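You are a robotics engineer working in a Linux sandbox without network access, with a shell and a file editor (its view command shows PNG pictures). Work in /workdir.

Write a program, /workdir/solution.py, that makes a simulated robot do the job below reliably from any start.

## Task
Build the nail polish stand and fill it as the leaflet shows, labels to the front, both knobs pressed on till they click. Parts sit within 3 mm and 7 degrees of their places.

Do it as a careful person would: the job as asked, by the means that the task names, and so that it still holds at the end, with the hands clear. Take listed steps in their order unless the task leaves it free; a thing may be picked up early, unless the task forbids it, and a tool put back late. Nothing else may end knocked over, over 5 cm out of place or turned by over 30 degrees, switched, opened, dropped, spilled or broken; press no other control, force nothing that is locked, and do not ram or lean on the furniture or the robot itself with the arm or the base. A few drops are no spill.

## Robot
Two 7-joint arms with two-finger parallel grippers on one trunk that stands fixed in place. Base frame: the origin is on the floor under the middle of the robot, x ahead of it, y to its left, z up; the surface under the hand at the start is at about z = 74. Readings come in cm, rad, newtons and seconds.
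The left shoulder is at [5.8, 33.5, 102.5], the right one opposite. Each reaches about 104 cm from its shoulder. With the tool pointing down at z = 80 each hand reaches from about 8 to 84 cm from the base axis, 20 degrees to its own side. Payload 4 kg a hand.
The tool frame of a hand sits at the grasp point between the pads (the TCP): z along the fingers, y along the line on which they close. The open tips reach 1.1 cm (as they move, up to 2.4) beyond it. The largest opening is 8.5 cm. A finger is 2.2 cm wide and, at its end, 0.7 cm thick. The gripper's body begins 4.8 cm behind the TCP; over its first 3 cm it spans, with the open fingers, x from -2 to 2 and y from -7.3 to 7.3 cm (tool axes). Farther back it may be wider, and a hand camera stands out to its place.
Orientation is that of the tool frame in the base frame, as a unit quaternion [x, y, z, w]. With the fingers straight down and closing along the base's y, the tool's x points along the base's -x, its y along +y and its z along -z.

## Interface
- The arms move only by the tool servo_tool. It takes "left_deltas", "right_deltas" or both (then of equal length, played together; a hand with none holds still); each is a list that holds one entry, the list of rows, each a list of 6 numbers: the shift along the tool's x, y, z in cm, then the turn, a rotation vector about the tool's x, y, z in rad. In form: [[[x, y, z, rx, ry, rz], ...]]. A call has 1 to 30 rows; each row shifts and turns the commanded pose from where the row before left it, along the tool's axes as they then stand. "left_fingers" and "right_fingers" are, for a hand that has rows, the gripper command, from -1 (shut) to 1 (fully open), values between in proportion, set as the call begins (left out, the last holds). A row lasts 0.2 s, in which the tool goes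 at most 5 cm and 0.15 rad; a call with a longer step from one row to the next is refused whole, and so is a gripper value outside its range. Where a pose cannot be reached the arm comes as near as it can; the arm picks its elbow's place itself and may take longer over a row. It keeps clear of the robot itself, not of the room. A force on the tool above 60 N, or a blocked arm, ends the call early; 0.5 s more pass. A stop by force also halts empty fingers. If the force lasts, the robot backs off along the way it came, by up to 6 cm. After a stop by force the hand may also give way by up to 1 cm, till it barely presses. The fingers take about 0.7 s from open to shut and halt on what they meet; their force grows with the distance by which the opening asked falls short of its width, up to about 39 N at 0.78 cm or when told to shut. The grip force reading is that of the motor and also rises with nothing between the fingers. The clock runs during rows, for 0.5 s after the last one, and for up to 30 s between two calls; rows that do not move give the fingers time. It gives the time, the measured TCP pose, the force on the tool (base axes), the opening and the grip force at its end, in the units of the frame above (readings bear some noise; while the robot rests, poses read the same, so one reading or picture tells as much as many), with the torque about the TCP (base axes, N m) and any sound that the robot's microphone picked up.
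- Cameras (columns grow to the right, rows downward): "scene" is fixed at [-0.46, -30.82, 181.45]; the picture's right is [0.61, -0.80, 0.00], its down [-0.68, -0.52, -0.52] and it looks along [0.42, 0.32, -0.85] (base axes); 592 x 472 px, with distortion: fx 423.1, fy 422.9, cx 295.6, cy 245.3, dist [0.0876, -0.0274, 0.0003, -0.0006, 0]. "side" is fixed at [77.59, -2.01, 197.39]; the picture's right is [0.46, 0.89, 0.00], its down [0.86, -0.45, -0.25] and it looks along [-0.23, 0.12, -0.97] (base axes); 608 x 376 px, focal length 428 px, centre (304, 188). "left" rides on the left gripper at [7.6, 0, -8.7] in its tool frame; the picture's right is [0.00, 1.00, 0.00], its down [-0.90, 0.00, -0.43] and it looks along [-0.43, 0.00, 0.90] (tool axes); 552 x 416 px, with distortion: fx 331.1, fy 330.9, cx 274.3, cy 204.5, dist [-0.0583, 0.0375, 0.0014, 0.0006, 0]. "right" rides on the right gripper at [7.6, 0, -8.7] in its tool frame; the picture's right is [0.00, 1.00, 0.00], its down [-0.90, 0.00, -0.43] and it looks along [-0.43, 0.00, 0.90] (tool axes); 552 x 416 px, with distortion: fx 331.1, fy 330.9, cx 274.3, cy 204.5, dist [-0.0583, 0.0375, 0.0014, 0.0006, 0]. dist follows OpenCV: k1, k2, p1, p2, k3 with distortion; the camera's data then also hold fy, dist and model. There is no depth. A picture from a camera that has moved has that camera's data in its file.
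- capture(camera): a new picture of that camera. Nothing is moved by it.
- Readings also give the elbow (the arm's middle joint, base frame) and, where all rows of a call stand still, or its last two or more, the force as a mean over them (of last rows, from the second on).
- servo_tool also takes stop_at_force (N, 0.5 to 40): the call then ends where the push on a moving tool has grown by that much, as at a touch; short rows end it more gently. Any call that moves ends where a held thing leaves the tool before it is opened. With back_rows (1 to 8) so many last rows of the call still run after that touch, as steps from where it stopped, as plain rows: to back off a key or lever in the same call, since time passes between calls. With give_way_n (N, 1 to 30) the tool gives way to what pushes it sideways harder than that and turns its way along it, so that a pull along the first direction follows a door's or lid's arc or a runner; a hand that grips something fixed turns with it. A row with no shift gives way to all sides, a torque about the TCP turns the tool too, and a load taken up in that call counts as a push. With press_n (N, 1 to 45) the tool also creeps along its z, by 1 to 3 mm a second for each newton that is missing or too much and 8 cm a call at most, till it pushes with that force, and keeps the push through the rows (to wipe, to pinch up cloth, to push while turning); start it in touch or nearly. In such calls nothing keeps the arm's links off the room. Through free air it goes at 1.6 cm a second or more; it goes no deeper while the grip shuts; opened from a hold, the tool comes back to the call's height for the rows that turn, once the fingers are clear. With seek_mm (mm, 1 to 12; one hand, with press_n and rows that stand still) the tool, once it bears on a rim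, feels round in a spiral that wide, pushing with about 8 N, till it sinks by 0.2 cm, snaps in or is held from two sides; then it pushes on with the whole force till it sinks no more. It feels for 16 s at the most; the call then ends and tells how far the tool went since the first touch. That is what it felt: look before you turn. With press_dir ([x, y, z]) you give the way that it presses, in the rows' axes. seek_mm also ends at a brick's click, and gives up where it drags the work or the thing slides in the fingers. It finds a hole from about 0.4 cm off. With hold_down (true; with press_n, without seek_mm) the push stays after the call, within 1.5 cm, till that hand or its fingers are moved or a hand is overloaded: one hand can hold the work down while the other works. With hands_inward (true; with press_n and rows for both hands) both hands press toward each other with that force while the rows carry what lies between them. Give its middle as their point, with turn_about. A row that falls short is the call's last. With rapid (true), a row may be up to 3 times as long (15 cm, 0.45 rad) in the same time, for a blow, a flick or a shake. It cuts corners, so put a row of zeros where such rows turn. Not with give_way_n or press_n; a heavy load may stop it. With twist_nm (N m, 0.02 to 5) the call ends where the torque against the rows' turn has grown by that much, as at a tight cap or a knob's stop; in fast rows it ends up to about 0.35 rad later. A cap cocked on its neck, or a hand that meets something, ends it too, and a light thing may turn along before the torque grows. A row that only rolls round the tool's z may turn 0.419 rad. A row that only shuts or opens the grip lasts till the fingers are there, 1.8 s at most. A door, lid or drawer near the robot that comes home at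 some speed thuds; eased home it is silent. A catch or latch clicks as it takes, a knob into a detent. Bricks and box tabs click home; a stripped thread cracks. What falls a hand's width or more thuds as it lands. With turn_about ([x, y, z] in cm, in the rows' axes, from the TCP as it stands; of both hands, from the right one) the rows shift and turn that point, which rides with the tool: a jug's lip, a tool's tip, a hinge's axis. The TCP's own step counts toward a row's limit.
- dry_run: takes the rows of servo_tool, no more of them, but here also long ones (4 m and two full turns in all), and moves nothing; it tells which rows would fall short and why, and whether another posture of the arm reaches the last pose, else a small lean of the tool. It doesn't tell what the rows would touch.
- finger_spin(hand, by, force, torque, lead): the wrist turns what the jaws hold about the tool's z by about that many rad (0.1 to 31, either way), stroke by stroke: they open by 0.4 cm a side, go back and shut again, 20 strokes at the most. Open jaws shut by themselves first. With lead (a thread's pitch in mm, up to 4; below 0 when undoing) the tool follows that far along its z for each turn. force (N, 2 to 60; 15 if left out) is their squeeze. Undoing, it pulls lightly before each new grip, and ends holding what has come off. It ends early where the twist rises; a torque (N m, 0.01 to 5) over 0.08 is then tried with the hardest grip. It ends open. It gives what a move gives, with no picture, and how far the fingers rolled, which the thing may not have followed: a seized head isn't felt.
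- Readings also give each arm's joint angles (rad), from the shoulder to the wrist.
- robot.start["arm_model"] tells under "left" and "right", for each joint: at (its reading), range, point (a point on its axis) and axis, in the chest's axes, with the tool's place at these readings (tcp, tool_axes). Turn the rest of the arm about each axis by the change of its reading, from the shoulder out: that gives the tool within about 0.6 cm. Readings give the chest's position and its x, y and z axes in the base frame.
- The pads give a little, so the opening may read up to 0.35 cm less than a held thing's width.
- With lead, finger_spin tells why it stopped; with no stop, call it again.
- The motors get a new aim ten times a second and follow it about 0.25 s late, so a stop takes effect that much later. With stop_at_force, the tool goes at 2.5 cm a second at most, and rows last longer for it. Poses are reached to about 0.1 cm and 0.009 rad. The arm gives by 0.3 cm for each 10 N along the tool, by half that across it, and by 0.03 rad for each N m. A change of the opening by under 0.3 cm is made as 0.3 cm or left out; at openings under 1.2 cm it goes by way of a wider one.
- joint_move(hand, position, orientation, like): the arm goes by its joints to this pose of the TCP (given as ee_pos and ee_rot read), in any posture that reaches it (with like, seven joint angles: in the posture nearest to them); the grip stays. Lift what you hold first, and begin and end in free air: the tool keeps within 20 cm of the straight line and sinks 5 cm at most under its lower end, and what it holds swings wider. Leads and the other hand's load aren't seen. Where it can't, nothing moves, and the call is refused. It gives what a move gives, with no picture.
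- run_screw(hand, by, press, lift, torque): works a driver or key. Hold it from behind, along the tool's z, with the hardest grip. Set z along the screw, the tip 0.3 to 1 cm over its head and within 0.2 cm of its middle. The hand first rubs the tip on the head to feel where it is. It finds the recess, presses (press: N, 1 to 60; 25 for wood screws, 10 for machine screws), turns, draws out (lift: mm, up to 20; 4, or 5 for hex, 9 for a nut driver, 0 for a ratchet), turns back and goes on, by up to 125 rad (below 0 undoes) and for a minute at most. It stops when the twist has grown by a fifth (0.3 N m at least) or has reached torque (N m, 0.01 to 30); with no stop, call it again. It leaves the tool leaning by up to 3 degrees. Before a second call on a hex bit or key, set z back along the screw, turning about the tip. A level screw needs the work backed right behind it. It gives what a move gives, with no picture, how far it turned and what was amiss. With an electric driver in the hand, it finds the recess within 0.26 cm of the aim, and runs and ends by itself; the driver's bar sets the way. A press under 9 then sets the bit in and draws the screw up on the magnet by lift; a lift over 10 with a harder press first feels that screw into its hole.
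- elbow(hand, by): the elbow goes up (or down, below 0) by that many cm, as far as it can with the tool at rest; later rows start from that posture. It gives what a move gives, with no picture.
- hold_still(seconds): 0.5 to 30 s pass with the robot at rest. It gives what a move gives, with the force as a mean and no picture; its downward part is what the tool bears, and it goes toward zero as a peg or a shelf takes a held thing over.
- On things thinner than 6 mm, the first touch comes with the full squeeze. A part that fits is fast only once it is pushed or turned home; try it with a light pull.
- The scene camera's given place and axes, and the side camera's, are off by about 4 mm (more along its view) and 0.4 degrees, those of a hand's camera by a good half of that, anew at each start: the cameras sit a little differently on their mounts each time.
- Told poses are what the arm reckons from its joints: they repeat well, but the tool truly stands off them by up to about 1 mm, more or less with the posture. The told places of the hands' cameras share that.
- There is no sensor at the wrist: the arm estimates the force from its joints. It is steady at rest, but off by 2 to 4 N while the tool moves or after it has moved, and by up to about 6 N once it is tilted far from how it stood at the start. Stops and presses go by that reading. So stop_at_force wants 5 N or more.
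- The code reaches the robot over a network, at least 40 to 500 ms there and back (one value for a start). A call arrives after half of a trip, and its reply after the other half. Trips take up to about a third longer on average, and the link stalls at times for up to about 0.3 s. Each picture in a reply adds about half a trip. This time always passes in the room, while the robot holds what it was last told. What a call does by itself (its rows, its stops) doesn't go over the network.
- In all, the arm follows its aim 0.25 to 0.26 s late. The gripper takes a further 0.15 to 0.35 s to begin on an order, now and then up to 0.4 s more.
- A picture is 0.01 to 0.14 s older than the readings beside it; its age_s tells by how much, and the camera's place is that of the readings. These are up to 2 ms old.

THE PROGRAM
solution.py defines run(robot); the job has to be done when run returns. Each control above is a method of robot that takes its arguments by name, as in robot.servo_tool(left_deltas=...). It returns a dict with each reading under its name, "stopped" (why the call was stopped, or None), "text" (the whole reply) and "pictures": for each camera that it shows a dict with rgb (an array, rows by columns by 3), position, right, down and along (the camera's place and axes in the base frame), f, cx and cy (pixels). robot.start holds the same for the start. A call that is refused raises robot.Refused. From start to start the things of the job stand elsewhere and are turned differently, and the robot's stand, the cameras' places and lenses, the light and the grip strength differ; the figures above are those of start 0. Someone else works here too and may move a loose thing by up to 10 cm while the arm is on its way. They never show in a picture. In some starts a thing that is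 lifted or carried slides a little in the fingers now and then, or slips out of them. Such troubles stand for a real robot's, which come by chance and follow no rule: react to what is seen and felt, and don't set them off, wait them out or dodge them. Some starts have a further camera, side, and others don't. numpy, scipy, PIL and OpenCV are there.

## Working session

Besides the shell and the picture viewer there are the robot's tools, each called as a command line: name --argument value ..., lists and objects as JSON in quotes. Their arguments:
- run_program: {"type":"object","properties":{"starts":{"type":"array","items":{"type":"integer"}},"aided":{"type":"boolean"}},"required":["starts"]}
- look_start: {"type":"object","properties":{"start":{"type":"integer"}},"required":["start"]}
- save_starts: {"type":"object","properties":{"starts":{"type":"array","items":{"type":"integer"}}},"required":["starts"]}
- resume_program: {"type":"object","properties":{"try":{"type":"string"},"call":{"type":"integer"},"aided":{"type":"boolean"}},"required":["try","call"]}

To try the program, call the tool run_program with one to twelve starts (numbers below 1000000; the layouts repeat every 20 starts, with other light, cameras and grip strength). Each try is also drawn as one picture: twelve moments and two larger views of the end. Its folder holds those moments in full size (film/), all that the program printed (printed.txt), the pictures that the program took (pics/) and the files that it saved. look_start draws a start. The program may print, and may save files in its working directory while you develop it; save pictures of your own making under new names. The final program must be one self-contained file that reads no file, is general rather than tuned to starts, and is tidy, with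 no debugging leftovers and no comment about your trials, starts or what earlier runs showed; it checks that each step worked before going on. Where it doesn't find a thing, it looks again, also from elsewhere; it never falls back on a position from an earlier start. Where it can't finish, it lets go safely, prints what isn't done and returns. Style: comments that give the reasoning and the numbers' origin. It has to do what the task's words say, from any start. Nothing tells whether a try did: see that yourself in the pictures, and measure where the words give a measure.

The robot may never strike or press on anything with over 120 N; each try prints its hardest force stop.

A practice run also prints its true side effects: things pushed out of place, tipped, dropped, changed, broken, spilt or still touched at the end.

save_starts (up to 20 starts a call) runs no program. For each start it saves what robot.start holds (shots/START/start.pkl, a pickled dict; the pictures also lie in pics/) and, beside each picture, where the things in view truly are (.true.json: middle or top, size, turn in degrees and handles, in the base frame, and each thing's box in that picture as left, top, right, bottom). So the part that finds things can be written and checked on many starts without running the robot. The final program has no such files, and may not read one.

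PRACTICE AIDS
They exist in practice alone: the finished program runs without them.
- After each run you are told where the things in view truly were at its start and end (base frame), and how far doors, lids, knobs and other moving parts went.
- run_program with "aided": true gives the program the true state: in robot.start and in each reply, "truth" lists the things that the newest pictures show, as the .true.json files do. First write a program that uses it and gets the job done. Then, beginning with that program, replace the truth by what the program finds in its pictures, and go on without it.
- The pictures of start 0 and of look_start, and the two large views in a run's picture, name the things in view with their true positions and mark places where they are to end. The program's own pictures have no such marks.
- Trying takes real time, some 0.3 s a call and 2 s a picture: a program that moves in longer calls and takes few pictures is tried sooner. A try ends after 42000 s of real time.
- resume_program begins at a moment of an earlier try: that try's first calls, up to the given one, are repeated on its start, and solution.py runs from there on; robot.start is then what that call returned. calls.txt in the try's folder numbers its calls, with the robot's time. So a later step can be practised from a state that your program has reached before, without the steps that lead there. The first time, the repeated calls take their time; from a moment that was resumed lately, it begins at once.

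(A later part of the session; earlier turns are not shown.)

```bash
cd /workdir && cat src/30_arm.py src/35_fallen.py
```

```text
# ---------------------------------------------------------------- arms

STILL = [0.0] * 6
WIDE = 8.5
POSTURE = [-1.05, 0.4, -0.6, 1.37, 0.18, 1.7, 2.9]      # at rest: elbow up and a little out
FELL_SHORT = "the arm fell short"
SCATTER = np.diag([0.04] * 3 + [0.003] * 3) ** 2    # of where a tool comes to rest about its aim


class Trouble(Exception):
    """A step did not work out; it may be tried again."""


def tool_pose(point, heading, lean=0.0):
    """Fingers down, the camera looking toward heading; with lean, the tips point that way too."""
    return shift(point) @ turn(heading * Z) @ turn((np.pi - lean) * Y)


@functools.cache
def hand_points(opening):
    return skin([*PALM, *finger_boxes(opening)])


class Relief:
    """The height of whatever stands on the table, widened by a margin, in cells of 1 mm."""

    def __init__(self, cards, things, margin):
        cards = ndimage.maximum_filter(cards.astype(np.float32), 2 * int(margin / MAP_CELL) + 3)
        self.heights = cv2.resize(cards, None, fx=3, fy=3, interpolation=cv2.INTER_NEAREST)
        solids = []
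        for thing in things:
            pose = thing.world()
            wider = np.outer((-margin, margin), 1 - pose[2, :3] ** 2)
            solids += [apply(pose, grid(*(b + wider).T)) for b in thing.shape.boxes]
        for corners in sorted(solids, key=lambda c: c[:, 2].max()):
            cv2.fillConvexPoly(self.heights, cv2.convexHull(self.cells(corners)[:, ::-1]), corners[:, 2].max())

    def cells(self, points):
        cells = (points[:, :2] - MAP_CORNER) * 3 / MAP_CELL + 1.5
        return np.clip(cells, 0, np.array(self.heights.shape) - 1).astype(np.int32)

    def at(self, points):
        return self.heights[tuple(self.cells(points).T)]

    def lack(self, points):
        """By how much the points would have to rise to clear everything."""
        return (self.at(points) - points[:, 2]).max()


def arch_over(heights):
    """The lowest curve without dips that stays above the heights."""
    n, out = len(heights), np.array(heights, float)
    for i in range(n - 1):
        out[i + 1] = out[i] + max((out[i + 1:] - out[i]) / np.arange(1, n - i))
    return out


class Arm:
    """One arm: the pose that it was last told, how far its wrist is wound, and its load."""

    def __init__(self, cell, name):
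        self.cell, self.name = cell, name
        self.sign = 1 if name == "left" else -1
        self.shoulder = np.array([5.8, 33.5 * self.sign, 102.5])
        self.rest = tool_pose((32, 54 * self.sign, 108), 40 * DEG * self.sign, -15 * DEG)
        self.aim, self.heading, self.doubt = self.world(), 0.0, SCATTER
        self.load = None
        self.hold = None        # the load's pose in the hand when it last sat firmly
        self.slack = 0.0        # how much lower than that it may hang
        self.source = None      # the tool's pose where it picked the load up
        self.sight = None       # what its camera saw there

    def read(self, what):
        return self.cell.readings[f"{self.name}_{what}"]

    def world(self, view=None):
        if view is not None:
            return view.tools[self.name]
        return shift(self.read("ee_pos")) @ turn(Rotation.from_quat(self.read("ee_rot")).as_rotvec())

    # A course is (x, y, z, heading, two tilts). Its heading counts whole turns, because the
    # last joint stops just short of a full one: at the heading that points from the shoulder.

    def course(self, pose, near):
        axis = np.cross(-Z, pose[:3, 2])
        tilt = unit(axis) * np.arctan2(norm(axis), -pose[2, 2])
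        heading = near + wrap(yaw_of(turn(-tilt) @ pose) + np.pi - near)
        return np.r_[pose[:3, 3], heading, apply(turn(-heading * Z), tilt)[:2]]

    @staticmethod
    def pose(course):
        return shift(course[:3]) @ turn(course[3] * Z) @ turn(np.r_[course[4:], 0]) @ turn(np.pi * Y)

    def winding(self, course):
        x, y, _ = course[:3] - self.shoulder
        return self.sign * (course[3] - np.arctan2(y, x))

    def unwound(self, pose):
        """The pose's course within the wrist's range; the elbow can make up 25 degrees."""
        course = self.course(pose, self.heading)
        while self.winding(course) < -25 * DEG:
            course[3] += 2 * np.pi * self.sign
        while self.winding(course) > 345 * DEG:
            course[3] -= 2 * np.pi * self.sign
        return course

    def strain(self, pose):
        """Below 1 where the arm reaches the pose; the lengths are those of the arm's model."""
        wrist = apply(pose, -30.95 * Z) - self.shoulder
        upper, lower, far = 42.08, 31.45, norm(wrist)
        at_other_arm = pose[1, 3] * self.sign < -32 or norm((wrist + self.shoulder * (0, 2, 0))[:2]) < 26
        if not 26 < far < 72.5 or at_other_arm or self.cell.at_shelf(wrist + self.shoulder):
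            return 2.0
        along = (upper ** 2 - lower ** 2 + far ** 2) / (2 * far)
        elbow = wrist * along / far + unit(Z - wrist * wrist[2] / far ** 2) * np.sqrt(upper ** 2 - along ** 2)
        bend = np.arccos(np.clip(unit(wrist - elbow) @ pose[:3, 2], -1, 1))
        return max(far / 72.0, 1.26 - far / 100, bend / 1.97)

    def marks(self, courses, stride):
        """Courses from the aim through the given ones, at most stride cm and 0.14 rad apart."""
        marks = [self.course(self.aim, self.heading)]
        for course in courses:
            way = course - marks[-1]
            count = int(max(norm(way[:3]) / stride, (abs(way[3]) + norm(way[4:])) / 0.14) - 1e-6) + 1
            marks += list(np.linspace(marks[-1], course, count + 1)[1:])
        return np.array(marks)

    def rows(self, marks):
        return [step_between(self.pose(a), self.pose(b)).tolist() for a, b in zip(marks, marks[1:])]

    def servo(self, rows, **options):
        return self.cell.call("servo_tool", **{f"{self.name}_deltas": [rows]}, **options)

    def follow(self, courses, stride=4.5, **options):
        """Goes through the courses. Returns why it stopped early, or None."""
        marks = self.marks(courses, stride)
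        for first in range(0, len(marks) - 1, 30):
            passed = marks[first:first + 31]
            stopped = self.servo(self.rows(passed), **options)
            now = passed[-1]
            if stopped:
                # The commanded pose stays on the rows' line, as far along as the tool got.
                line = np.linspace(passed[:-1], passed[1:], 100).reshape(-1, 6)
                off = line - self.course(self.world(), self.heading)
                off[:, 3:] = 10 * wrap(off[:, 3:])
                now = line[np.argmin(norm(off))]
            off = step_between(self.pose(now), self.world())
            if norm(off[:3]) > 0.5 or norm(off[3:]) > 0.03:
                # An arm that fell short or backed off goes on from where it stands.
                now, stopped = self.course(self.world(), now[3]), stopped or FELL_SHORT
            way = now[:3] - passed[0, :3]
            self.doubt = lever(way) @ self.doubt @ lever(way).T + SCATTER * (norm(way) / 50 + bool(stopped))
            self.aim, self.heading = self.pose(now), now[3]
            self.check_load(stopped)
            if stopped:
                return stopped
        return None

    def check_load(self, stopped):
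        if self.load and stopped:
            self.grip(0)        # gives the fingers time to shut if they are empty
        if self.load and self.read("grip_width") < 0.4:
            thing, self.load = self.load, None
            raise self.cell.lose(thing, "slipped out of the fingers")

    def reckon(self):
        """Corrects the aim by the reading in free air. Rows are relative, so their errors add up."""
        here = self.world()
        off = np.r_[(here - self.aim)[:3, 3], Rotation.from_matrix(here[:3, :3] @ self.aim[:3, :3].T).as_rotvec()]
        gain = self.doubt @ np.linalg.inv(self.doubt + SCATTER)
        off, at = gain @ off, self.aim[:3, 3]
        self.aim = shift(at + off[:3]) @ turn(off[3:]) @ shift(-at) @ self.aim
        self.doubt = self.doubt - gain @ self.doubt

    def move(self, *poses, **options):
        return self.follow([self.course(p, self.heading) for p in poses], **options)

    def grip(self, opening):
        self.servo([STILL], **{f"{self.name}_fingers": float(np.clip(2 * opening / WIDE - 1, -1, 1))})

    def press(self):
        """Pushes straight down, no harder than it takes to hear a click, and comes up again."""
        up = self.aim[2, :3]
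        for force in 15, 25, 35, 45:
            self.servo([STILL] * 8, press_n=force, press_dir=(-up).tolist())
            note('press', force, self.cell.sounds, self.read('force'), (self.world() - self.aim)[:3, 3])
            if self.cell.clicked():
                break
        # The commanded pose has crept 0.06 cm deeper for each newton.
        self.servo([np.r_[(0.06 * force + 1) / 4 * up, 0, 0, 0].tolist()] * 4)
        self.aim, self.doubt = self.world(), SCATTER

    def points(self):
        """The hand and its load as points in the tool frame."""
        points = hand_points(self.read("grip_width"))
        return points if self.load is None else np.vstack([points, apply(self.load.pose, self.load.shape.skin)])

    def arch(self, start, end, bow):
        """Courses that lead straight up, over everything on the way and straight down; bow is added midway."""
        clearance = self.slack if self.load else 1.2
        way = np.abs(end - start) + 2 * np.abs(bow)
        count = 3 * int(max(norm(way[:2]), norm(way[3:]) / 0.04) / 3) + 4
        line = np.linspace(start, end, count) + np.outer(np.sin(np.linspace(0, np.pi, count)), bow)
        relief, points = self.cell.relief(1.2), self.points()
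        line[:, 2] = arch_over([c[2] + max(0, relief.lack(apply(self.pose(c), points)) + clearance) for c in line])
        # The arm cuts corners by its delay, so it waits at both.
        return np.array([line[0], line[0], *line[::3], line[-1], line[-1], end])

    def route(self, pose):
        """The straightest way to the pose that is in reach all along; if need be the hand stands upright midway."""
        start, end, options = self.course(self.aim, self.heading), self.unwound(pose), []
        for bow in [STILL] + [np.r_[x, 0, 0, 0, -(start + end)[4:] / 2] for x in (0, 8, -8)]:
            courses = self.arch(start, end, bow)
            options.append((sum(self.strain(self.pose(c)) >= 1 for c in courses), courses))
            if options[-1][0] == 0:
                break
        return min(options, key=lambda o: o[0])[1]

    def in_reach(self, courses):
        marks = self.marks(courses, 4.5)
        rows = self.rows(marks[np.unique(np.linspace(0, len(marks) - 1, 31).astype(int))])
        return "fall short" not in self.cell.robot.dry_run(**{f"{self.name}_deltas": [rows]})["text"]

    def rise(self, by, **options):
        return self.move(shift(by * Z) @ self.aim, **options)

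    def unfold(self):
        """Goes up and by its joints to the resting place, in a known posture, if there is a way."""
        self.rise(max(0.0, self.rest[2, 3] + 6 * bool(self.load) - self.aim[2, 3]))
        with contextlib.suppress(self.cell.robot.Refused):
            self.cell.call("joint_move", hand=self.name, position=self.rest[:3, 3].tolist(), like=POSTURE,
                           orientation=Rotation.from_matrix(self.rest[:3, :3]).as_quat().tolist())
            self.aim, self.heading, self.doubt = self.world(), self.course(self.rest, 0.0)[3], SCATTER
            note('UNFOLDED', self.name)

    def travel(self, pose):
        for attempt in range(3):
            # Near the shoulder the upper arm may swing round its upright, toward the first joint's stop.
            if abs(self.read("joint angles")[0]) > (2.5 if self.load else 2.0) or attempt == 2:
                note('UNFOLD?', self.name, attempt, self.read("joint angles"), self.aim[:3, 3])
                self.unfold()
            route = self.route(pose)
            # Rows are relative, so all that follow one that falls short go astray. Then the way is taken step by step.
            for leg in [route] if self.in_reach(route) else route[:, None]:
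                stopped = self.follow(leg, stride=3.0 if self.load else 4.5)
                off = step_between(self.pose(leg[-1]), self.aim)
                if stopped not in (None, FELL_SHORT):
                    raise Trouble(stopped)
                if norm(off[:3]) + 10 * norm(off[3:]) > 3:
                    break
            if not stopped:
                return self.reckon()
        raise Trouble(FELL_SHORT)


class Cell:
    """The robot with its cameras, and all that is known to stand on the table."""

    def __init__(self, robot):
        self.robot, self.readings = robot, robot.start
        self.left, self.right = self.arms = Arm(self, "left"), Arm(self, "right")
        self.mounts = {arm.name: Camera() for arm in self.arms}
        self.things = []
        self.cards = np.full(MAP_CELLS, TABLE)
        self.laid_out = None        # the outline of where the kit lay at first, which is sure to be table
        self.sounds = ""
        self.whim, self.rng = 0.0, np.random.default_rng(0)

    def other(self, arm):
        return self.right if arm is self.left else self.left

    def at_shelf(self, wrist):
        """Whether a wrist there, or the forearm that slopes down to it, comes within 6 cm of the wall shelf.

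        The shelf is 130 cm up and begins 53 cm behind the table's edge, the kit 2 to 4 cm behind that edge.
        """
        under = wrist[0] + 6 - (self.laid_out.min_bound[0] + 49) if self.laid_out else 0
        return under > 0 and wrist[2] + 6 + under / 2 > 130

    def ranked(self, options):
        """Options (cost, ...) without their cost, the cheapest first. The whim keeps a retry from failing the same way."""
        return [o[1:] for o in sorted(options, key=lambda o: o[0] + self.whim * self.rng.normal())]

    def call(self, control, **arguments):
        self.readings = getattr(self.robot, control)(**arguments)
        self.sounds += self.readings.get("heard") or ""
        return self.readings["stopped"]

    def clicked(self):
        return "snap" in self.sounds

    def lose(self, thing, why):
        """Forgets where a thing is, so that it is sought anew. Returns the Trouble to raise."""
        self.things.remove(thing)
        return Trouble(f"the {thing} {why}")

    def relief(self, margin, without=None):
        return Relief(self.cards, [t for t in self.things if t.parent not in self.arms and t is not without], margin)

    def look(self, arm):
        picture = self.robot.capture(camera=arm.name)["pictures"][arm.name]
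        return View(picture, arm.name, self.mounts[arm.name], {a.name: a.world() for a in self.arms},
                    {a.name: a.read("grip_width") for a in self.arms})




# ---------------------------------------------------------------- searching for what has fallen

VOXEL, ROOM_CORNER, ROOM_CELLS = 0.5, np.array([18, -66, TABLE]), (130, 264, 50)


def floor_map(view, relief):
    """The height at which each pixel's ray meets the relief."""
    columns, rows = [np.arange(1, n, 3) for n in view.size]
    pixels = grid(rows, columns)[:, ::-1]
    rays = np.linspace(view.on_level(pixels, TABLE), view.on_level(pixels, TABLE + 24), 48).reshape(-1, 3)
    heights = np.where(relief.at(rays) > rays[:, 2], rays[:, 2], TABLE).reshape(48, len(rows), -1).max(0)
    return cv2.resize(heights.astype(np.float32), view.size, interpolation=cv2.INTER_NEAREST)


def votes(views, colour, known, cards):
    """For each voxel, how well the pictures agree on a colour there that nothing known accounts for."""
    voxels = ROOM_CORNER + VOXEL * grid(*map(np.arange, ROOM_CELLS))
    relief, tents = Relief(cards, known, 0.0), Relief(cards, [], 0.3)
    open_air = voxels[:, 2] > relief.at(voxels)
    points = voxels[open_air].astype(np.float32)
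    yes, seen = np.zeros((2, len(points)))
    for view in views:
        mask = view.mask(colour, known) * (floor_map(view, tents) <= TABLE)[..., None]
        pixels = view.project(points)
        shown, free, floor = sample(np.dstack([mask, floor_map(view, relief)]), pixels).T * view.inside(pixels)
        yes += shown
        seen += np.where(points[:, 2] > floor, free, shown)
    volume = np.zeros(len(voxels))
    volume[open_air] = yes / (seen + 1.5)
    return volume.reshape(ROOM_CELLS)


def probes(shape, colour):
    """By colour, points from a part's middle with weights: above 0 inside it, below 0 round a board's rim."""
    if shape is BOTTLE:
        return {"white": grid([0], [0], np.linspace(0.6, 3.5, 8), [1 / 8]),
                colour: grid((-0.9, 0.9), (-0.9, 0.9), (-3.4, -0.6), [1 / 8])}
    if shape is KNOB:
        return {"gold": grid(*[(-0.35, 0.35)] * 3, [1 / 8])}
    half = shape.high - shape.middle
    points = grid(*[span(h + 1.5, 0.5) if h > half.min() else [0] for h in half])
    inside = within(points + shape.middle, shape.flat_boxes, 1e-6)
    apart, rng = norm(points[inside, None] - points[~inside]), np.random.default_rng(0)
    on, off = points[inside][np.abs(apart.min(1) - 1.0) < 0.45], points[~inside][np.abs(apart.min(0) - 1.3) < 0.45]
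    return {PAINT[shape]: np.c_[np.vstack([rng.choice(on, 50), rng.choice(off, 50)]), np.repeat((1, -0.7), 50) / 50]}


def swarm(shape, points, volumes):
    """Random poses climb toward those that put the points on their colours. Returns (score, pose), best first."""
    rng, count = np.random.default_rng(0), 4000
    colour = PAINT[shape]
    odds = volumes[colour].ravel() ** 10 + 1e-20
    seeds = np.c_[np.unravel_index(rng.choice(len(odds), count, p=odds / odds.sum()), ROOM_CELLS)]
    turns = (Rotation.from_rotvec(np.outer(rng.uniform(0, 2 * np.pi, count), Z))
             * Rotation.from_rotvec(rng.normal(0, 0.2, (count, 3))) * Rotation.create_group("O")[rng.integers(24, size=count)])
    places = ROOM_CORNER + VOXEL * seeds - turns.apply(rng.choice(points[colour][:8, :3], count))
    turns, scores = turns.as_matrix(), np.full(count, -1.0)
    for step in np.geomspace(0.25 * shape.radius, 0.2, 200):
        shifts, swings = step * rng.random((2, len(places), 1)) ** 2 * rng.normal(size=(2, len(places), 3))
        new_places, new_turns = places + shifts, turns @ Rotation.from_rotvec(swings / shape.levers).as_matrix()
        new = 1
        for colour, local in points.items():
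            cells = (local[:, :3] @ new_turns.transpose(0, 2, 1) + new_places[:, None] - ROOM_CORNER) / VOXEL
            agreement = local[:, 3] @ ndimage.map_coordinates(volumes[colour], cells.T, order=1)
            new = new * np.maximum(agreement, 0.01) ** (1 / len(points))
        better = new > scores
        places[better], turns[better], scores[better] = new_places[better], new_turns[better], new[better]
        keep = np.argsort(-scores)[:int(0.985 * len(scores))]
        places, turns, scores = places[keep], turns[keep], scores[keep]
    return [(s, pose_of(p, t) @ shift(-shape.middle)) for s, p, t in zip(scores, places, turns)]


def distinct(shape, rated):
    """Of (score, pose), best first, the three best that differ by more than 2 cm somewhere."""
    out, points = [], shape.skin[::5]
    for score, pose in rated:
        if len(out) < 3 and score > 0.3:
            if all(norm(apply(pose, points)[:, None] - apply(other, points)).min(1).max() > 2 for _, other in out):
                out.append((score, pose))
    return out


def look_alikes(shape):
    """Turns of a part that its colours can't tell apart."""
    if shape is KNOB:
        return [shape.turned(apply(turn(a * Z), tilt * X)) for tilt in np.linspace(0, np.pi, 7)
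                for a in np.linspace(0, 2 * np.pi, int(10 * np.sin(tilt)) + 1, endpoint=False)]
    if shape is BOTTLE:     # a body as grey as the table may be at either end of the cap
        return [flip @ turn(a * DEG * Z) for flip in (np.eye(4), shift(11.7 * Z) @ turn(np.pi * X)) for a in (0, 30, 60)]
    return [np.eye(4), shape.turned(np.pi * X)]


def anyhow(shape, along=0.5):
    """The spread of the pose of a thing that may lie in any way."""
    return spread_about(shift(shape.middle), along / np.r_[1, 1, 1, shape.levers])


def edge_evidence(views, thing, known):
    """How much more of the thing's outline lies on edges than would by chance."""
    matches = [Match(view, thing, known, 2) for view in views]
    return sum(m.found() - FOUND * m.weight.sum() for m in matches if len(m.points))


def hole_evidence(views, knob, known):
    """Above 0 where the pictures show a dark hole in the knob's underside, below 0 where they show none."""
    pose, evidence = knob.world(), 0.0
    for view in views:
        facing = unit(pose[:3, 3] - view.camera()[:3, 3]) @ pose[:3, 2]
        reds = view.colours(apply(pose, lathe([(0.18, 0), (0.52, 0)])[::4]), known)[:, 0] + 1
        if facing > 0.3 and len(reds) == 16:
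            evidence += facing * (np.log(np.median(reds[8:]) / reds[:8].mean()) - 0.2)
    return evidence


def lettering(views, header):
    """Light and dark along the header's faces, which bear the same word, as a unit vector."""
    points = grid(span(7.5, 0.15), [HEADER.low[1]], np.arange(0.6, 2.9, 0.2))
    total = np.zeros(len(points))
    for view, spin in itertools.product(views, (0, np.pi)):
        face = apply(header.world() @ turn(spin * Z), points)
        sight, pixels = view.camera()[:3, 3] - face, view.project(face)
        sharpness = np.maximum(sight @ header.world()[:3, 1] * -np.cos(spin), 0) / norm(sight) ** 2
        weights = sharpness ** 2 * view.inside(pixels) * ~view.hidden(face) + 1e-12
        greens = np.log(sample(view.rgb, pixels)[:, 1] + 10)
        total += weights * (greens - np.average(greens, weights=weights))
    return unit(total)
```

```bash
cd /workdir && cat src/40_kit.py; cat src/70_job.py
```

```text
# ---------------------------------------------------------------- the leaflet

# Seen from the front, from left to right; the bottom row first.
ROWS = (("red", "orange", "yellow"), ("green", "blue", "purple", "pink"), ("brown", "grey", "black"))


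class Seat:
    """A part's place in the stand; depth is how far above it the part first meets its bearers."""

    def __init__(self, shape, place, depth, bearers=(), colour=None):
        self.shape, self.depth, self.bearers, self.colour = shape, depth, bearers, colour
        self.pose = shift(place) @ shift(0, 0, BASE.high[2] - TONGUE)
        self.thing, self.clicked = None, False
        # Two points of the part that have to meet their counterparts.
        half = {SIDE: (0, 5.0), BOTTLE: (1.0, 1.0), KNOB: (0, 0)}.get(shape, (SIDE_X, 0))
        self.joints = np.outer((1, -1), (*half, 0))

    def __str__(self):
        return str(Thing(self.shape, self.pose, self.colour))

    def done(self):
        return self.clicked if self.shape is KNOB else self.thing is not None

    def actual(self):
        """The place as the bearers really stand, which have some play in their own joints."""
        if not self.bearers:
            return self.pose
        a, b = [apply(s.thing.pose @ inv(s.pose), point) - point for s, point in
                zip((self.bearers[0], self.bearers[-1]), apply(self.pose, self.joints + self.depth * Z))]
        twist = np.cross(self.joints[0], a - b)[2] / (2 * norm(self.joints[0]) ** 2 + 1e-9)
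        return shift((a + b) / 2 * (1, 1, 0)) @ self.pose @ turn(twist * Z)


def leaflet():
    """The seats in the leaflet's order."""
    sides = [Seat(SIDE, (x, 0, 0), TONGUE) for x in (SIDE_X, -SIDE_X)]
    tiers = [Seat(shape, (0, y, z), PEG_HEIGHT, sides) for shape, y, z in zip((TIER3, TIER4, TIER3), STEP_Y, STEP_Z)]
    rail = Seat(RAIL, (0, RAIL_Y, NOTCH_FLOOR - 2.5), NOTCH_LIP - NOTCH_FLOOR + 2.5, sides)
    bottles = [Seat(BOTTLE, (x, STEP_Y[i], STEP_Z[i] + WELL_FLOOR), TIER3.high[2] - WELL_FLOOR, [tiers[i]], colour)
               for i in (2, 1, 0) for x, colour in zip(well_places(len(ROWS[i])), ROWS[i])]
    header = Seat(HEADER, (0, DOWEL_Y, POST_TOP), DOWEL_TOP - POST_TOP, sides)
    top = POST_TOP + HEADER.high[2]
    knobs = [Seat(KNOB, (side.pose[0, 3], DOWEL_Y, top), DOWEL_TOP - top, [side]) for side in sides]
    return [*sides, *tiers, rail, *bottles, header, *knobs]


# ---------------------------------------------------------------- grasps

Grasp = collections.namedtuple("Grasp", "width pose cost")      # pose: the tool's, in the part's frame


def pads(width):
    """Where the pads bear on a thing of that width, in the tool frame."""
    return shift(0, 0, tip_reach(width) - 0.6)


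def from_above(width, point, heading, lean, cost=0.0):
    """A grasp in which the fingers' lowest corner is level with the point."""
    corner = 1.1 * abs(np.sin(lean * DEG)) + 0.6 * np.cos(lean * DEG)
    return Grasp(width, tool_pose(point + corner * Z, heading * DEG, lean * DEG) @ inv(pads(width)), cost + abs(lean) / 30)


def grasps(shape):
    """The ways to hold a part that is the right way up; leaning the hand adds to the reach."""
    product = itertools.product
    if shape is SIDE:       # by the top step, over its centre of mass, the camera over the steps
        return [from_above(BOARD, (0, y, 7.3), 90, lean, 2.6 - y) for y, lean in [*product([2.6], range(10, 60, 10)), (1.4, 0)]]
    if shape is BOTTLE:     # by the cap, the camera facing the label
        return [from_above(1.5, (0, 0, 4.4), 90 + a, lean, abs(a) / 30)
                for a, lean in product((7.5, -7.5, 22.5, -22.5), (0, 10, 20, 30, -10, -20))]
    if shape is KNOB:
        return [from_above(2.2, (0, 0, 0.25), a, lean) for a, lean in product(range(0, 360, 30), (0, 15))]
    # Long parts are held a little off their middle, so that the camera sees one of their joints.
    width, z = 2 * shape.high[1], max(0.2, shape.high[2] - 2.2)
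    return [from_above(width, (-way * x, 0, z), 90 - 90 * way, lean, abs(x - 1.5) / 5)
            for way, x, lean in product((1, -1), (1.5, 0, 3, -1.5, -3), (0, 15, -15, 25, -25))]


def pinches(shape):
    """Where a part can be pinched however it lies: (point, the fingers' line, width, cost)."""
    if shape is BOTTLE:
        return ([((0, 0, z), line, 2.6, abs(z - 2.2)) for z in (1.4, 2.2, 2.8) for line in (X, Y)]
                + [((0, 0, z), apply(turn(a * DEG * Z), X), 1.45, z - 3) for z in (5.4, 6.4) for a in range(0, 180, 15)]
                + [(BOTTLE.middle, Z, BOTTLE.high[2], 4)])
    if shape is KNOB:
        return [((0, 0, z), line, 2.2, z + cost) for z in (1.0, 1.35) for line, cost in ((X, 0), (Y, 1), (Z, 3))]
    if shape is SIDE:       # the farther from its centre of mass, the more it sags
        return [((0, y, z), line, width, np.hypot(y - 2.6, z - 6) / 3) for y, z, line, width in
                ((7.1, 12.2, Y, 3.6), (DOWEL_Y, 15, Y, 2.07), (STEP_Y[0], 3.05, Z, 3.9),
                 (2.6, 7.9, X, BOARD), (7.2, 6, X, BOARD), (2.6, 1.7, X, BOARD))]
    return [(shape.middle + x * X, line, (shape.high - shape.low) @ line, abs(x) / 3)
            for x in span(7.5, 1.5) for line in (Y, Z)]


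def hand_meets(boxes, tool, opening, margin):
    """Whether the hand touches one of the boxes; its pose is given in their frame."""
    return within(apply(tool, hand_points(opening)), boxes, margin).any()


def rests_on(shape, grasp, up):
    """Whether a part can be set on the table with that side up by a hand that holds it so."""
    tool = grasp.pose
    if shape is SIDE and abs(up[0]) + abs(tool[0, 1]) < 0.9:    # on edge, it has to be held by its faces to be plumb
        return False
    return (abs(tool[:3, 1] @ up) < 0.15 and tool[:3, 2] @ up < -np.cos(62 * DEG)
            and (apply(tool, hand_points(grasp.width)) @ up).min() > (shape.skin @ up).min() + 0.05)


def same_looks(shape):
    """The turns about the upright that leave a part looking the same."""
    return [turn(a * DEG * Z) for a in range(0, 360, {SIDE: 360, BOTTLE: 360, KNOB: 90}.get(shape, 180))]


def label_evidence(views, bottle, known):
    """Above 0 where the pictures show a label on the bottle's front, below 0 where they show none.

    The label, 1.15 to 2.9 cm up, is compared with the polish over and under it, which has the
    same light, in the channel where the polish is darkest. Print and blur leave at least three
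    tenths of the contrast between white and polish; gloss on a bare face gives two at the most.
    """
    channel = np.argmin(COLOURS[bottle.colour])
    full = np.log(COLOURS["white"][channel] / COLOURS[bottle.colour][channel])
    points, evidence = grid(span(0.6, 0.15), [-1.3], (0.65, 3.22, 1.5, 1.75, 2.0, 2.25, 2.5)), 0.0
    for view in views:
        eye = apply(inv(bottle.world(view)), view.camera()[:3, 3]) - (0, -1.3, 2.0)
        pixels_per_cm = view.focal[0] * -eye[1] / norm(eye) ** 2
        colours = view.colours(apply(bottle.world(view), points), known)
        if pixels_per_cm > 2 and len(colours) == len(points):
            rows = colours[:, channel].reshape(-1, 7).mean(0) + 1
            contrast = np.log(rows[2:].mean() / rows[:2].mean()) / full
            evidence += (pixels_per_cm - 1.5) * np.clip(contrast / 0.22 - 1, -1, 1)
    return evidence


def likeness(first, view, bottle):
    """Compares a held bottle's label and cap in two pictures of its hand: (correlation, shift in px).

    The correlation is over 0.75 if it has moved by no more than 2 mm, and near 0 if it has slid.
    """
    points = np.vstack([grid(span(1.0, 0.1), [-1.3], np.arange(1.1, 3.2, 0.1)),
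                        grid(span(0.3, 0.1), [0], np.arange(2.0, 7.9, 0.07))])
    pixels, shifts = first.project(apply(bottle.world(first), points)), grid(span(3, 0.5), span(3, 0.5))
    agreement = unit(sample(view.detail(), pixels + shifts[:, None])) @ unit(sample(first.detail(), pixels))
    return agreement.max(), norm(shifts[agreement.argmax()])


# ---------------------------------------------------------------- the job

class Job(Tidier):
    def hover_over(self, seat):
        """Where a part waits for a look: above its seat, and clear in front of steps and posts."""
        return self.base.world() @ shift(0, -1.6, seat.depth + SLIDE) @ seat.pose

    def fetch(self, seat):
        """Picks up a part for the seat. Returns the arm that holds it."""
        for _ in range(10):
            self.tidy()
            things = [t for t in self.loose() if (t.shape, t.colour) == (seat.shape, seat.colour)]
            if not things:
                raise Trouble(f"the {seat} is not to be seen")
            plan = self.plan(things, seat)
            if plan is None:
                self.free(things[0])
                continue
            arm, thing, grasp, opening, spin = plan
            self.make_way(arm)
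            arm.travel(lookout(thing, grasp))
            view, before = self.look(arm), thing.pose
            share = settle([view], thing, self.things)
            note('pre', arm.name, round(share, 2), sv(before, thing.pose), 'grasp', grasp.pose[:3, 2], opening)
            if share < FOUND:
                raise self.lose(thing, "is not where it was")
            if seat.shape is not BOTTLE or self.face_label([view], thing):
                self.pick(arm, thing, grasp, opening, share)
                thing.pose = arm.hold = thing.pose @ inv(spin)
                return arm
        raise Trouble(f"the {seat} can't be taken the right way round")

    def measure(self, arm):
        """Finds the stand and the hand's load anew, both in the same picture."""
        view = self.look(arm)
        if self.fit_load(view, arm) < 0.5:
            raise Trouble(f"the {arm.load} has shifted in the fingers")
        self.fit_stand(view)

    def miss(self, thing, seat):
        """How far each joint of the thing is from its place, in the stand's axes."""
        return apply(inv(self.base.world() @ seat.actual()) @ thing.world(), seat.joints) - seat.joints

    def align(self, arm, seat, offset):
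        """Brings the load over its joint; returns whether it got there without a touch.

        The arm stops anywhere within a millimetre, which is twice the joints' play, so it steps
        aside and comes back until the readings say that it has stopped well.
        """
        goal = self.base.world() @ shift(offset + (seat.depth + 0.35) * Z) @ seat.actual() @ inv(arm.load.pose)
        above, front = shift(0.4 * Z) @ goal, -self.base.world()[:3, 1]
        for attempt in range(16):
            aside = shift(0.5 * front) @ above @ turn(np.sin(attempt * np.arange(2, 5)) * DEG)
            if arm.move(aside, above, above, goal, stride=1.0, stop_at_force=TOUCH):
                return False
            arm.reckon()
            miss = np.abs(self.miss(arm.load, seat) - offset)[:, :2].max()
            if miss < (0.045 if seat.shape is BOTTLE else 0.03) + 0.002 * attempt:
                break
        note('    align', attempt, round(miss, 3))
        return True

    def lower(self, arm, seat):
        """Lowers the load into its seat; where it meets a rim, it tries again in a widening spiral."""
        for attempt in range(12):
            self.measure(arm)
            offset = apply(turn(2.4 * attempt * Z), 0.055 * np.sqrt(max(attempt - 1, 0)) * X)
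            if self.align(arm, seat, offset):
                f = arm.read('force')
                arm.rise(-0.1 - self.miss(arm.load, seat)[:, 2].mean(), stride=0.2, stop_at_force=TOUCH)
                note('lowered', self.miss(arm.load, seat).ravel(), np.subtract(arm.read('force'), f))
                if self.clicked():
                    return
                self.measure(arm)
                note('SEEN', attempt, self.miss(arm.load, seat).ravel())
                miss = np.abs(self.miss(arm.load, seat))
                # A load that keeps stopping just short of its seat has slid down in the fingers.
                if all(miss.mean(0) < 0.35 + 0.04 * attempt * Z) and miss.max() < seat.depth / 2:
                    return
            arm.rise(max(seat.depth + 1.5 - self.miss(arm.load, seat)[:, 2].min(), 1.0), stride=0.5)
        raise Trouble(f"the {seat} does not go in")

    def insert(self, arm, seat):
        arm.travel(self.hover_over(seat) @ inv(arm.load.pose))
        self.sounds = ""
        self.lower(arm, seat)
        self.count_in(arm.load, seat)
        self.let_go(arm)
        seat.clicked, view = seat.shape is KNOB and self.clicked(), self.look(arm)
        self.fit_stand(view)
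        # From above, the height of rail and header shows only in their width: 0.5 cm to a pixel.
        if not self.in_place([view], seat, leeway=1.2 if seat.shape in (RAIL, HEADER) else 0.5):
            raise Trouble(f"the {seat} did not stay in its place")
        note('PLACED', seat, self.readings['clock'])

    def press_home(self, seat):
        """Presses a knob with the tips of shut fingers; between the pads it would slide up before it clicks.

        The hand stands as upright as its reach allows. If it leans, the tips' lower edge does the pressing.
        """
        top, options = apply(seat.thing.world(), KNOB.high[2] * Z), []
        for arm, heading, lean in itertools.product(self.arms, span(180, 30), (0, 5, 10, 15)):
            pose = tool_pose(top, arm.heading + heading * DEG, lean * DEG) @ shift(-min(lean / 12, 0.9), 0, -tip_reach(0))
            strain = max(arm.strain(pose), arm.strain(shift(3 * Z) @ pose))
            effort = abs(arm.unwound(pose)[3] - arm.heading) / 3 + norm((pose - arm.aim)[:3, 3]) / 50
            options.append((lean / 5 + effort + 100 * max(0, strain - 0.97), arm, pose))
        arm, pose = self.ranked(options)[0]
        note('PRESS', arm.name, pose[:3, 2], arm.strain(pose))
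        self.make_way(arm)
        arm.grip(0)
        arm.travel(shift(1.5 * Z) @ pose)
        self.sounds = ""
        arm.rise(-2.5, stride=0.2, stop_at_force=TOUCH)
        note('touched', (arm.world() - pose)[:3, 3])
        if norm((arm.world() - pose)[:3, 3]) < 0.6:
            arm.press()
        seat.clicked = self.clicked()
        arm.move(shift(3 * Z) @ pose)
        arm.grip(WIDE)
        if not seat.clicked:
            raise Trouble("the knob does not click")

    def inspect(self):
        """Looks at the stand's middle from the front and from so far that all of it shows between the fingers."""
        poses = [self.base.world() @ tool_pose(13 * Z, 90 * DEG, lean * DEG) @ shift(7, 0, -22) for lean in (20, 10, 30, 0, 40)]
        arm, pose = min(((a, p) for p in poses for a in self.arms), key=lambda o: max(o[0].strain(o[1]), 0.95))
        self.make_way(arm)
        arm.travel(pose)
        view = self.look(arm)
        self.fit_stand(view)
        for seat in self.seats:
            if seat.thing and not self.in_place([view], seat):
                raise Trouble(f"the {seat} is not in its place")

    def build(self):
        for seat in self.seats:
            if seat.thing is None:
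                note('==', seat)
                if seat.shape is HEADER:
                    self.inspect()
                self.insert(self.fetch(seat), seat)
            if not seat.done():
                self.press_home(seat)
        self.inspect()

    def empty_hands(self):
        for arm in sorted(self.arms, key=lambda a: a.load is not None):
            if arm.load:
                self.unload(arm)
            arm.rise(max(0.0, OVERHEAD - arm.aim[2, 3]))
            arm.grip(WIDE)

    def retire(self):
        """Leaves the hands empty and clear. A load that can't be taken anywhere is lowered till it bears."""
        for last in False, False, True:
            with contextlib.suppress(Trouble, self.robot.Refused):
                for arm in self.arms:
                    if last and arm.load:
                        arm.rise(TABLE + 2.5 - arm.aim[2, 3], stride=0.4, stop_at_force=TOUCH)
                        self.let_go(arm)
                self.empty_hands()
                return self.make_way(None)

    def work(self):
        """Builds the stand. After any trouble it looks at everything anew, while that gets it further."""
        for arm in self.arms:
            arm.unfold()
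        most, setbacks = 0, 0
        while setbacks < 5:
            try:
                self.empty_hands()
                self.take_stock()
                self.build()
                break
            except (Trouble, self.robot.Refused) as trouble:
                print(f"Looking anew: {trouble}.")
                note('TROUBLE', trouble, self.readings['clock'])
                setbacks = 1 if len(self.fitted()) > most else setbacks + 1
                self.whim = 0.3 * (setbacks - 1)
                most = max(most, len(self.fitted()))
        self.retire()
        left = [str(s) for s in self.seats if not s.done()]
        print("Not in place: " + ", ".join(left) if left else "The stand is built and filled.")


def run(robot):
    Job(robot).work()
```

```bash
cd /workdir && cat src/50_stock.py
```

```text
# ---------------------------------------------------------------- taking stock

OVERHEAD = 107.0    # the TCP's height from which a hand camera sees half the table's depth

# Where the left hand looks from (x, y, heading, lean); the right one mirrors it. Opposite
# headings also show how the cameras sit on their mounts.
STATIONS = np.array([(48, 46, 20, -8), (48, 27, 0, -8), (48, 8, 0, -8), (46, 14, 90, -10),
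                     (38, 8, 180, -10), (38, 27, 180, -10), (38, 46, 180, -10)])
DETOURS = ((0, 0, 0, 0), (7, -9, -15, 8), (-4, 9, 15, 0))       # from one survey to the next


class Surveyor(Cell):
    """Finds the stand and the parts, with the hand cameras alone: they see best and are always there."""

    def __init__(self, robot):
        super().__init__(robot)
        self.seats = leaflet()
        self.base = self.rack = None
        self.lettering = None       # the header's, as it stood at first

    def fitted(self):
        return [s.thing for s in self.seats if s.thing]

    def frame(self):
        """The boards that are already in the stand."""
        return [t for t in self.fitted() if t.shape not in (BOTTLE, KNOB)]

    def loose(self):
        return [t for t in self.things if t.parent is None and t.shape not in (BASE, RACK)]

    def untidy(self):
        """The loose parts that aren't upright or that lie on the stand."""
        over_base = box(*BASE.high[:2], (0, 50))[None]
        return [t for t in self.loose()
                if t.pose[2, 2] < 0.9995 or within(apply(inv(self.base.pose), t.points()), over_base, -0.3).any()]

    def lacking(self):
        """Shape and colour of each part whose place isn't known."""
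        wanted, known = [collections.Counter((a.shape, a.colour) for a in group) for group in (self.seats, self.things)]
        return list((wanted - known).elements())

    def make_way(self, arm):
        for other in self.arms:
            if other is not arm and norm(other.aim[:3, 3] - other.rest[:3, 3]) > 1:
                other.travel(other.rest)

    def survey(self, detour):
        views = []
        for arm in self.arms:
            self.make_way(arm)
            for x, y, heading, lean in STATIONS + detour:
                arm.travel(tool_pose((x, y * arm.sign, OVERHEAD), heading * DEG * arm.sign, lean * DEG))
                views.append(self.look(arm))
        return views

    def take_stock(self):
        """Finds the stand and all other parts anew; while some are lacking, from other places too."""
        views = []
        for detour in DETOURS:
            views = self.survey(detour) + views
            if self.find_stand(views):
                if self.rack is None and not self.fitted():
                    self.find_laid_out(views)
                self.find_strays(views)
                note('STOCK', self.readings['clock'], len(self.things), [(s.name, c) for s, c in self.lacking()])
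                # What is lacking may lie under what has fallen.
                if not self.lacking() or self.untidy() or detour is DETOURS[-1]:
                    return
        raise Trouble("the base is not to be seen")

    def calibrate(self, views, things, reaches):
        freedom = {t: on_a_level(t) for t in things}
        freedom.update({v.sway: [0.03] * 3 + [0.0005] * 3 for v in views})
        if not self.fitted():
            freedom.update({v.mount: [0.3] * 3 + [0.006] * 3 for v in views})
        share = fit(views, things, freedom, self.things, reaches)
        note('calibrate', round(share, 2), *[sv(m.pose) for m in self.mounts.values()])

    def stand_guesses(self, views):
        """Poses for the base: where it was, and wherever one of the stand's boards seems to be."""
        if self.base:
            yield self.base.pose
        for board in [*self.frame()[::-1], Thing(BASE, np.eye(4))]:
            for _, pose in candidates(views, board.shape, resting(board.shape, TABLE + board.pose[2, 3]), [], True)[:3]:
                for spin in same_looks(board.shape):
                    # The bare base fits either way round: its front is taken to face the robot, or else the left.
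                    back = self.base.pose[:3, 1] if self.fitted() else X - 0.6 * Y
                    if (pose @ spin)[:3, 1] @ back > 0:
                        yield pose @ spin @ inv(board.pose)

    def find_stand(self, views):
        base = self.base or Thing(BASE, None)
        trials = [(FOUND, base.pose)]
        for guess in self.stand_guesses(views):
            base.pose = guess
            if self.base is None:
                # Broad parts can be found with the cameras as told, and then show how these really sit.
                planks = [Thing(PLANK, pose) for _, pose in candidates(views, PLANK, resting(PLANK), [], True)[:3]]
                self.calibrate(views, [base, *planks], (10, 6, 3))
            share = best_fit(views, base, [base.pose], on_a_level(base), [base, *self.fitted()], self.frame())
            note('stand', round(share, 2), base.pose[:3, 3])
            trials.append((share, base.pose))
            if share > 0.8:
                break
        share, base.pose = max(trials, key=lambda t: t[0])
        if share > FOUND:
            self.base = base
        return share > FOUND

    def in_place(self, views, seat, leeway=0.5):
        """Whether the pictures leave no reason to think that the seat's part has left it."""
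        thing, before = seat.thing, seat.thing.pose
        share = fit(views, [thing], {thing: np.r_[[0.1] * 3, 0.07 / seat.shape.levers]}, self.things, unseen=1.0)
        off = norm(apply(thing.pose, seat.joints) - apply(seat.pose, seat.joints)).max()
        note('  in place', seat, round(share, 2), round(off, 2))
        thing.pose = before
        # A part that isn't down in its joint is off by the joint's depth, 0.9 cm or more.
        if share > 0.76 and off < leeway or seat.clicked:
            return True
        return any(s.thing and seat in s.bearers and self.in_place(views, s) for s in self.seats)

    def find_laid_out(self, views):
        """Finds the parts as the kit is laid out: all upright, the white boards in their rack."""
        self.things = [self.base]

        def find(shapes, level=TABLE):
            count = sum(shape in shapes for shape, _ in self.lacking())
            ways = [(s, resting(s, level)) for s in shapes]
            found = sightings(views, ways, self.things, self.cards <= TABLE, count) if count else []
            self.things += found
            return found

        boards = find([HEADER]) + find([TIER3, TIER4])
        racked = find([SIDE], TABLE + 0.7) + find([RAIL], TABLE + 0.5)
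        self.calibrate(views, [self.base, *boards, *racked], (4, 2, 2))
        if len(racked) == 3:
            middle = np.mean([t.pose[:3, 3] for t in racked], axis=0)
            self.rack = Thing(RACK, shift(*middle[:2], TABLE) @ turn(yaw_of(racked[0].pose) * Z))
            self.cards = cards_relief(views, self.things)
        self.things += [self.rack] * bool(self.rack)
        names = [colour for _, colour in self.lacking() if colour]
        bottles = find([BOTTLE])
        if bottles:
            colours = np.array([polish_colour(nearest_views(views, b), b, self.things) for b in bottles])
            for name, i in zip(*linear_sum_assignment([polish_gap(colours, n) for n in names])):
                bottles[i].colour = names[name]
                self.face_label(views, bottles[i])
        find([KNOB])
        self.laid_out = Delaunay(np.vstack([t.points()[:, :2] for t in self.things]))
        if boards and boards[0].shape is HEADER:
            self.lettering = lettering(views, boards[0])

    def find_strays(self, views):
        """Finds the parts that are not where they were last known to be."""
        strays = self.find_lacking(views)
        # Only now is it known what these hide of the others.
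        for seat in self.seats:
            if seat.thing and not self.in_place(views, seat):
                self.things.remove(seat.thing)
                seat.thing = None
        for thing in [t for t in self.loose() if t not in strays]:
            share = noted('  still', fit(nearest_views(views, thing), [thing], {thing: on_a_level(thing)}, self.things, unseen=1.0))
            if share < FOUND or any(overlap(thing, stray) for stray in strays):
                self.things.remove(thing)
        for thing in strays + self.find_lacking(views):
            self.examine(thing, views)
        # What is half hidden from above may show from near by: the likeliest spot is worth a look.
        for shape, colour in self.lacking():
            points = probes(shape, colour)
            score, pose = swarm(shape, points, {c: votes(views, c, self.things, self.cards) for c in points})[0]
            note('suspect', shape.name, colour, score)
            if score > 0.2:
                self.things.append(Thing(shape, pose, colour))
                self.examine(self.things[-1], views)

    def find_lacking(self, views):
        found = []
        for shape, colour in sorted(self.lacking(), key=lambda part: -part[0].radius):
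            found += self.find_anyhow(views, shape, colour)
        return found

    def evidence(self, views, thing):
        """Rates poses that look much alike."""
        evidence = edge_evidence(views, thing, self.things)
        if thing.shape is KNOB:
            evidence += 15 * hole_evidence(views, thing, self.things)
        if thing.shape is HEADER and self.lettering is not None:
            evidence += 50 * noted('      letters', lettering(views, thing) @ self.lettering)
        return evidence

    def plausible(self, views, thing):
        if thing.shape is BOTTLE:
            polish = polish_colour(views, thing, self.things)
            if polish_gap(polish, thing.colour) > min(polish_gap(polish, name) for name in sum(ROWS, ())) + 0.05:
                return False
        # A loose part of another kind may have been pushed out of the way.
        firm = [self.base, *self.fitted(), *[t for t in self.loose() if t.shape is thing.shape is not BOTTLE]]
        return thing.middle()[2] > TABLE and not any(overlap(thing, t) for t in firm)

    def find_anyhow(self, views, shape, colour, hints=()):
        """Seeks a part in whatever pose; returns it in a list, which is empty if it isn't found."""
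        points, rated = probes(shape, colour), []
        volumes = {c: votes(views, c, self.things, self.cards) for c in points}
        for attempt in range(4):
            guesses = distinct(shape, swarm(shape, points, volumes))
            for score, pose in guesses + [(0.5, hint) for hint in hints if attempt == 0]:
                thing = Thing(shape, pose, colour)
                near = nearest_views(views, thing)
                if len(near) < 2:
                    continue
                best_fit(near, thing, [pose @ t for t in look_alikes(shape)], anyhow(shape), self.things,
                         rate=lambda _: self.evidence(near, thing))
                share = fit(near, [thing], {thing: anyhow(shape)}, self.things)
                note('   ', thing, round(score, 2), round(share, 2), thing.middle(), thing.pose[2, :3], len(near))
                # From afar, before there is a hint, a knob's outline is too small to tell; its colour has to.
                needed = 0.7 if shape is not KNOB else 0.85 if score <= 0.5 else FOUND if hints else 0
                if share > needed and self.plausible(near, thing):
                    rated.append((share + score / 2, thing))
            if rated:
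                self.things.append(max(rated, key=lambda r: r[0])[1])
                return self.things[-1:]
            if not guesses:
                break
            # The next swarm is kept off the place that misled this one.
            for cell in ((apply(guesses[0][1], shape.skin) - ROOM_CORNER) / VOXEL).round().astype(int):
                volumes[PAINT[shape]][tuple(slice(max(c - 3, 0), max(c + 4, 0)) for c in cell)] = 0
        return []

    def examine(self, stray, far_views=()):
        """Finds a stray part again from near by, with its colour and which way round it lies."""
        note('AROUND', stray, stray.middle())
        views = (self.look_around(stray) + nearest_views(far_views, stray))[:5]
        self.things.remove(stray)
        for thing in self.find_anyhow(views, stray.shape, stray.colour, [stray.pose]):
            tilt = np.cross(Z, thing.pose[2, :3])
            if thing.pose[2, 2] > 0 and norm(tilt * thing.shape.levers) < 0.3:      # within the fit's error
                thing.pose = thing.pose @ thing.shape.turned(tilt)
            if thing.shape is BOTTLE:
                self.face_label(views, thing)
            note('FALLEN', thing, thing.middle(), thing.pose[2, :3])
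            self.claim_seat(thing)

    def claim_seat(self, thing):
        """Counts a part as fitted if it has dropped into its own place."""
        for seat, spin in itertools.product(self.seats, same_looks(thing.shape)):
            if (seat.thing, thing.parent, seat.shape, seat.colour) == (None, None, thing.shape, thing.colour):
                off = norm(apply(self.base.world() @ seat.pose @ spin, seat.shape.skin) - thing.points())
                if off.max() < 0.4 and seat.shape is not KNOB and all(s.thing for s in seat.bearers):
                    self.count_in(thing, seat)

    def count_in(self, thing, seat):
        seat.thing, thing.pose, thing.parent = thing, seat.actual(), self.base

    def look_around(self, thing):
        """Up to five pictures of a thing from all round, each as near and as slanting as the hand can take it."""
        arm = self.left if thing.middle()[1] > 0 else self.right
        self.make_way(arm)
        stops, relief = [], self.relief(1.2)
        for heading in np.arange(0, 360, 36) * DEG * arm.sign:
            poses = [tool_pose(thing.middle(), heading, lean * DEG) @ shift(0.25 * far - 7.6, 0, 8.7 - far)
                     for lean in (30, 15, 0) for far in 1.5 * thing.shape.radius + np.arange(15, 30, 3)]
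            stops += [p for p in poses if arm.strain(p) < 0.93 and relief.lack(apply(p, arm.points())) < -1.2][:1]
        views = []
        for pose in stops[::1 + (len(stops) > 5)]:
            if arm.in_reach(arm.route(pose)):
                arm.travel(pose)
                views.append(self.look(arm))
        return views

    def face_label(self, views, bottle):
        """Turns the bottle's frame so that its front is the face most likely to bear the label.

        Returns whether the label is sure to be on the face that was the front before.
        """
        others = [t for t in self.things if t is not bottle]
        faces = [Thing(BOTTLE, bottle.pose @ turn(a * DEG * Z), bottle.colour) for a in (0, 90, 180, 270)]
        bottle.labels += [label_evidence(views, face, others) for face in faces]
        note('faces', bottle.colour, bottle.labels)
        # Among faces not yet seen, the one toward the robot is the easiest to look at.
        best = np.argmax(bottle.labels + [0.1 * face.pose[0, 1] for face in faces])
        bottle.pose, bottle.labels = faces[best].pose, np.roll(bottle.labels, -best)
        bottle.marked = best == 0 and bottle.labels[0] > 0.7
        return bottle.marked

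    def fit_stand(self, view):
        """Follows the stand, which slides easily, and the play of its boards."""
        freedom = {t: [0.02] * 3 + [0.002, 0.008 if t.shape is SIDE else 0.002, 0.002] for t in self.frame()}
        freedom[self.base] = [0.3, 0.3, 0.04, 0.001, 0.001, 0.03]
        before = {t: t.pose for t in freedom}
        share = fit([view], list(freedom), freedom, self.things, unseen=1.0)
        note('  stand', round(share, 2), sv(before[self.base], self.base.pose)[[0, 1, 2, 5]], 'lean', np.array([sv(s.pose, s.thing.pose)[4] for s in self.seats[:2] if s.thing]))
        if share < 0.7:     # a stand that has slid along one of its axes still has half its edges in place
            for thing, pose in before.items():
                thing.pose = pose
            raise Trouble("the stand is not where it was")
```

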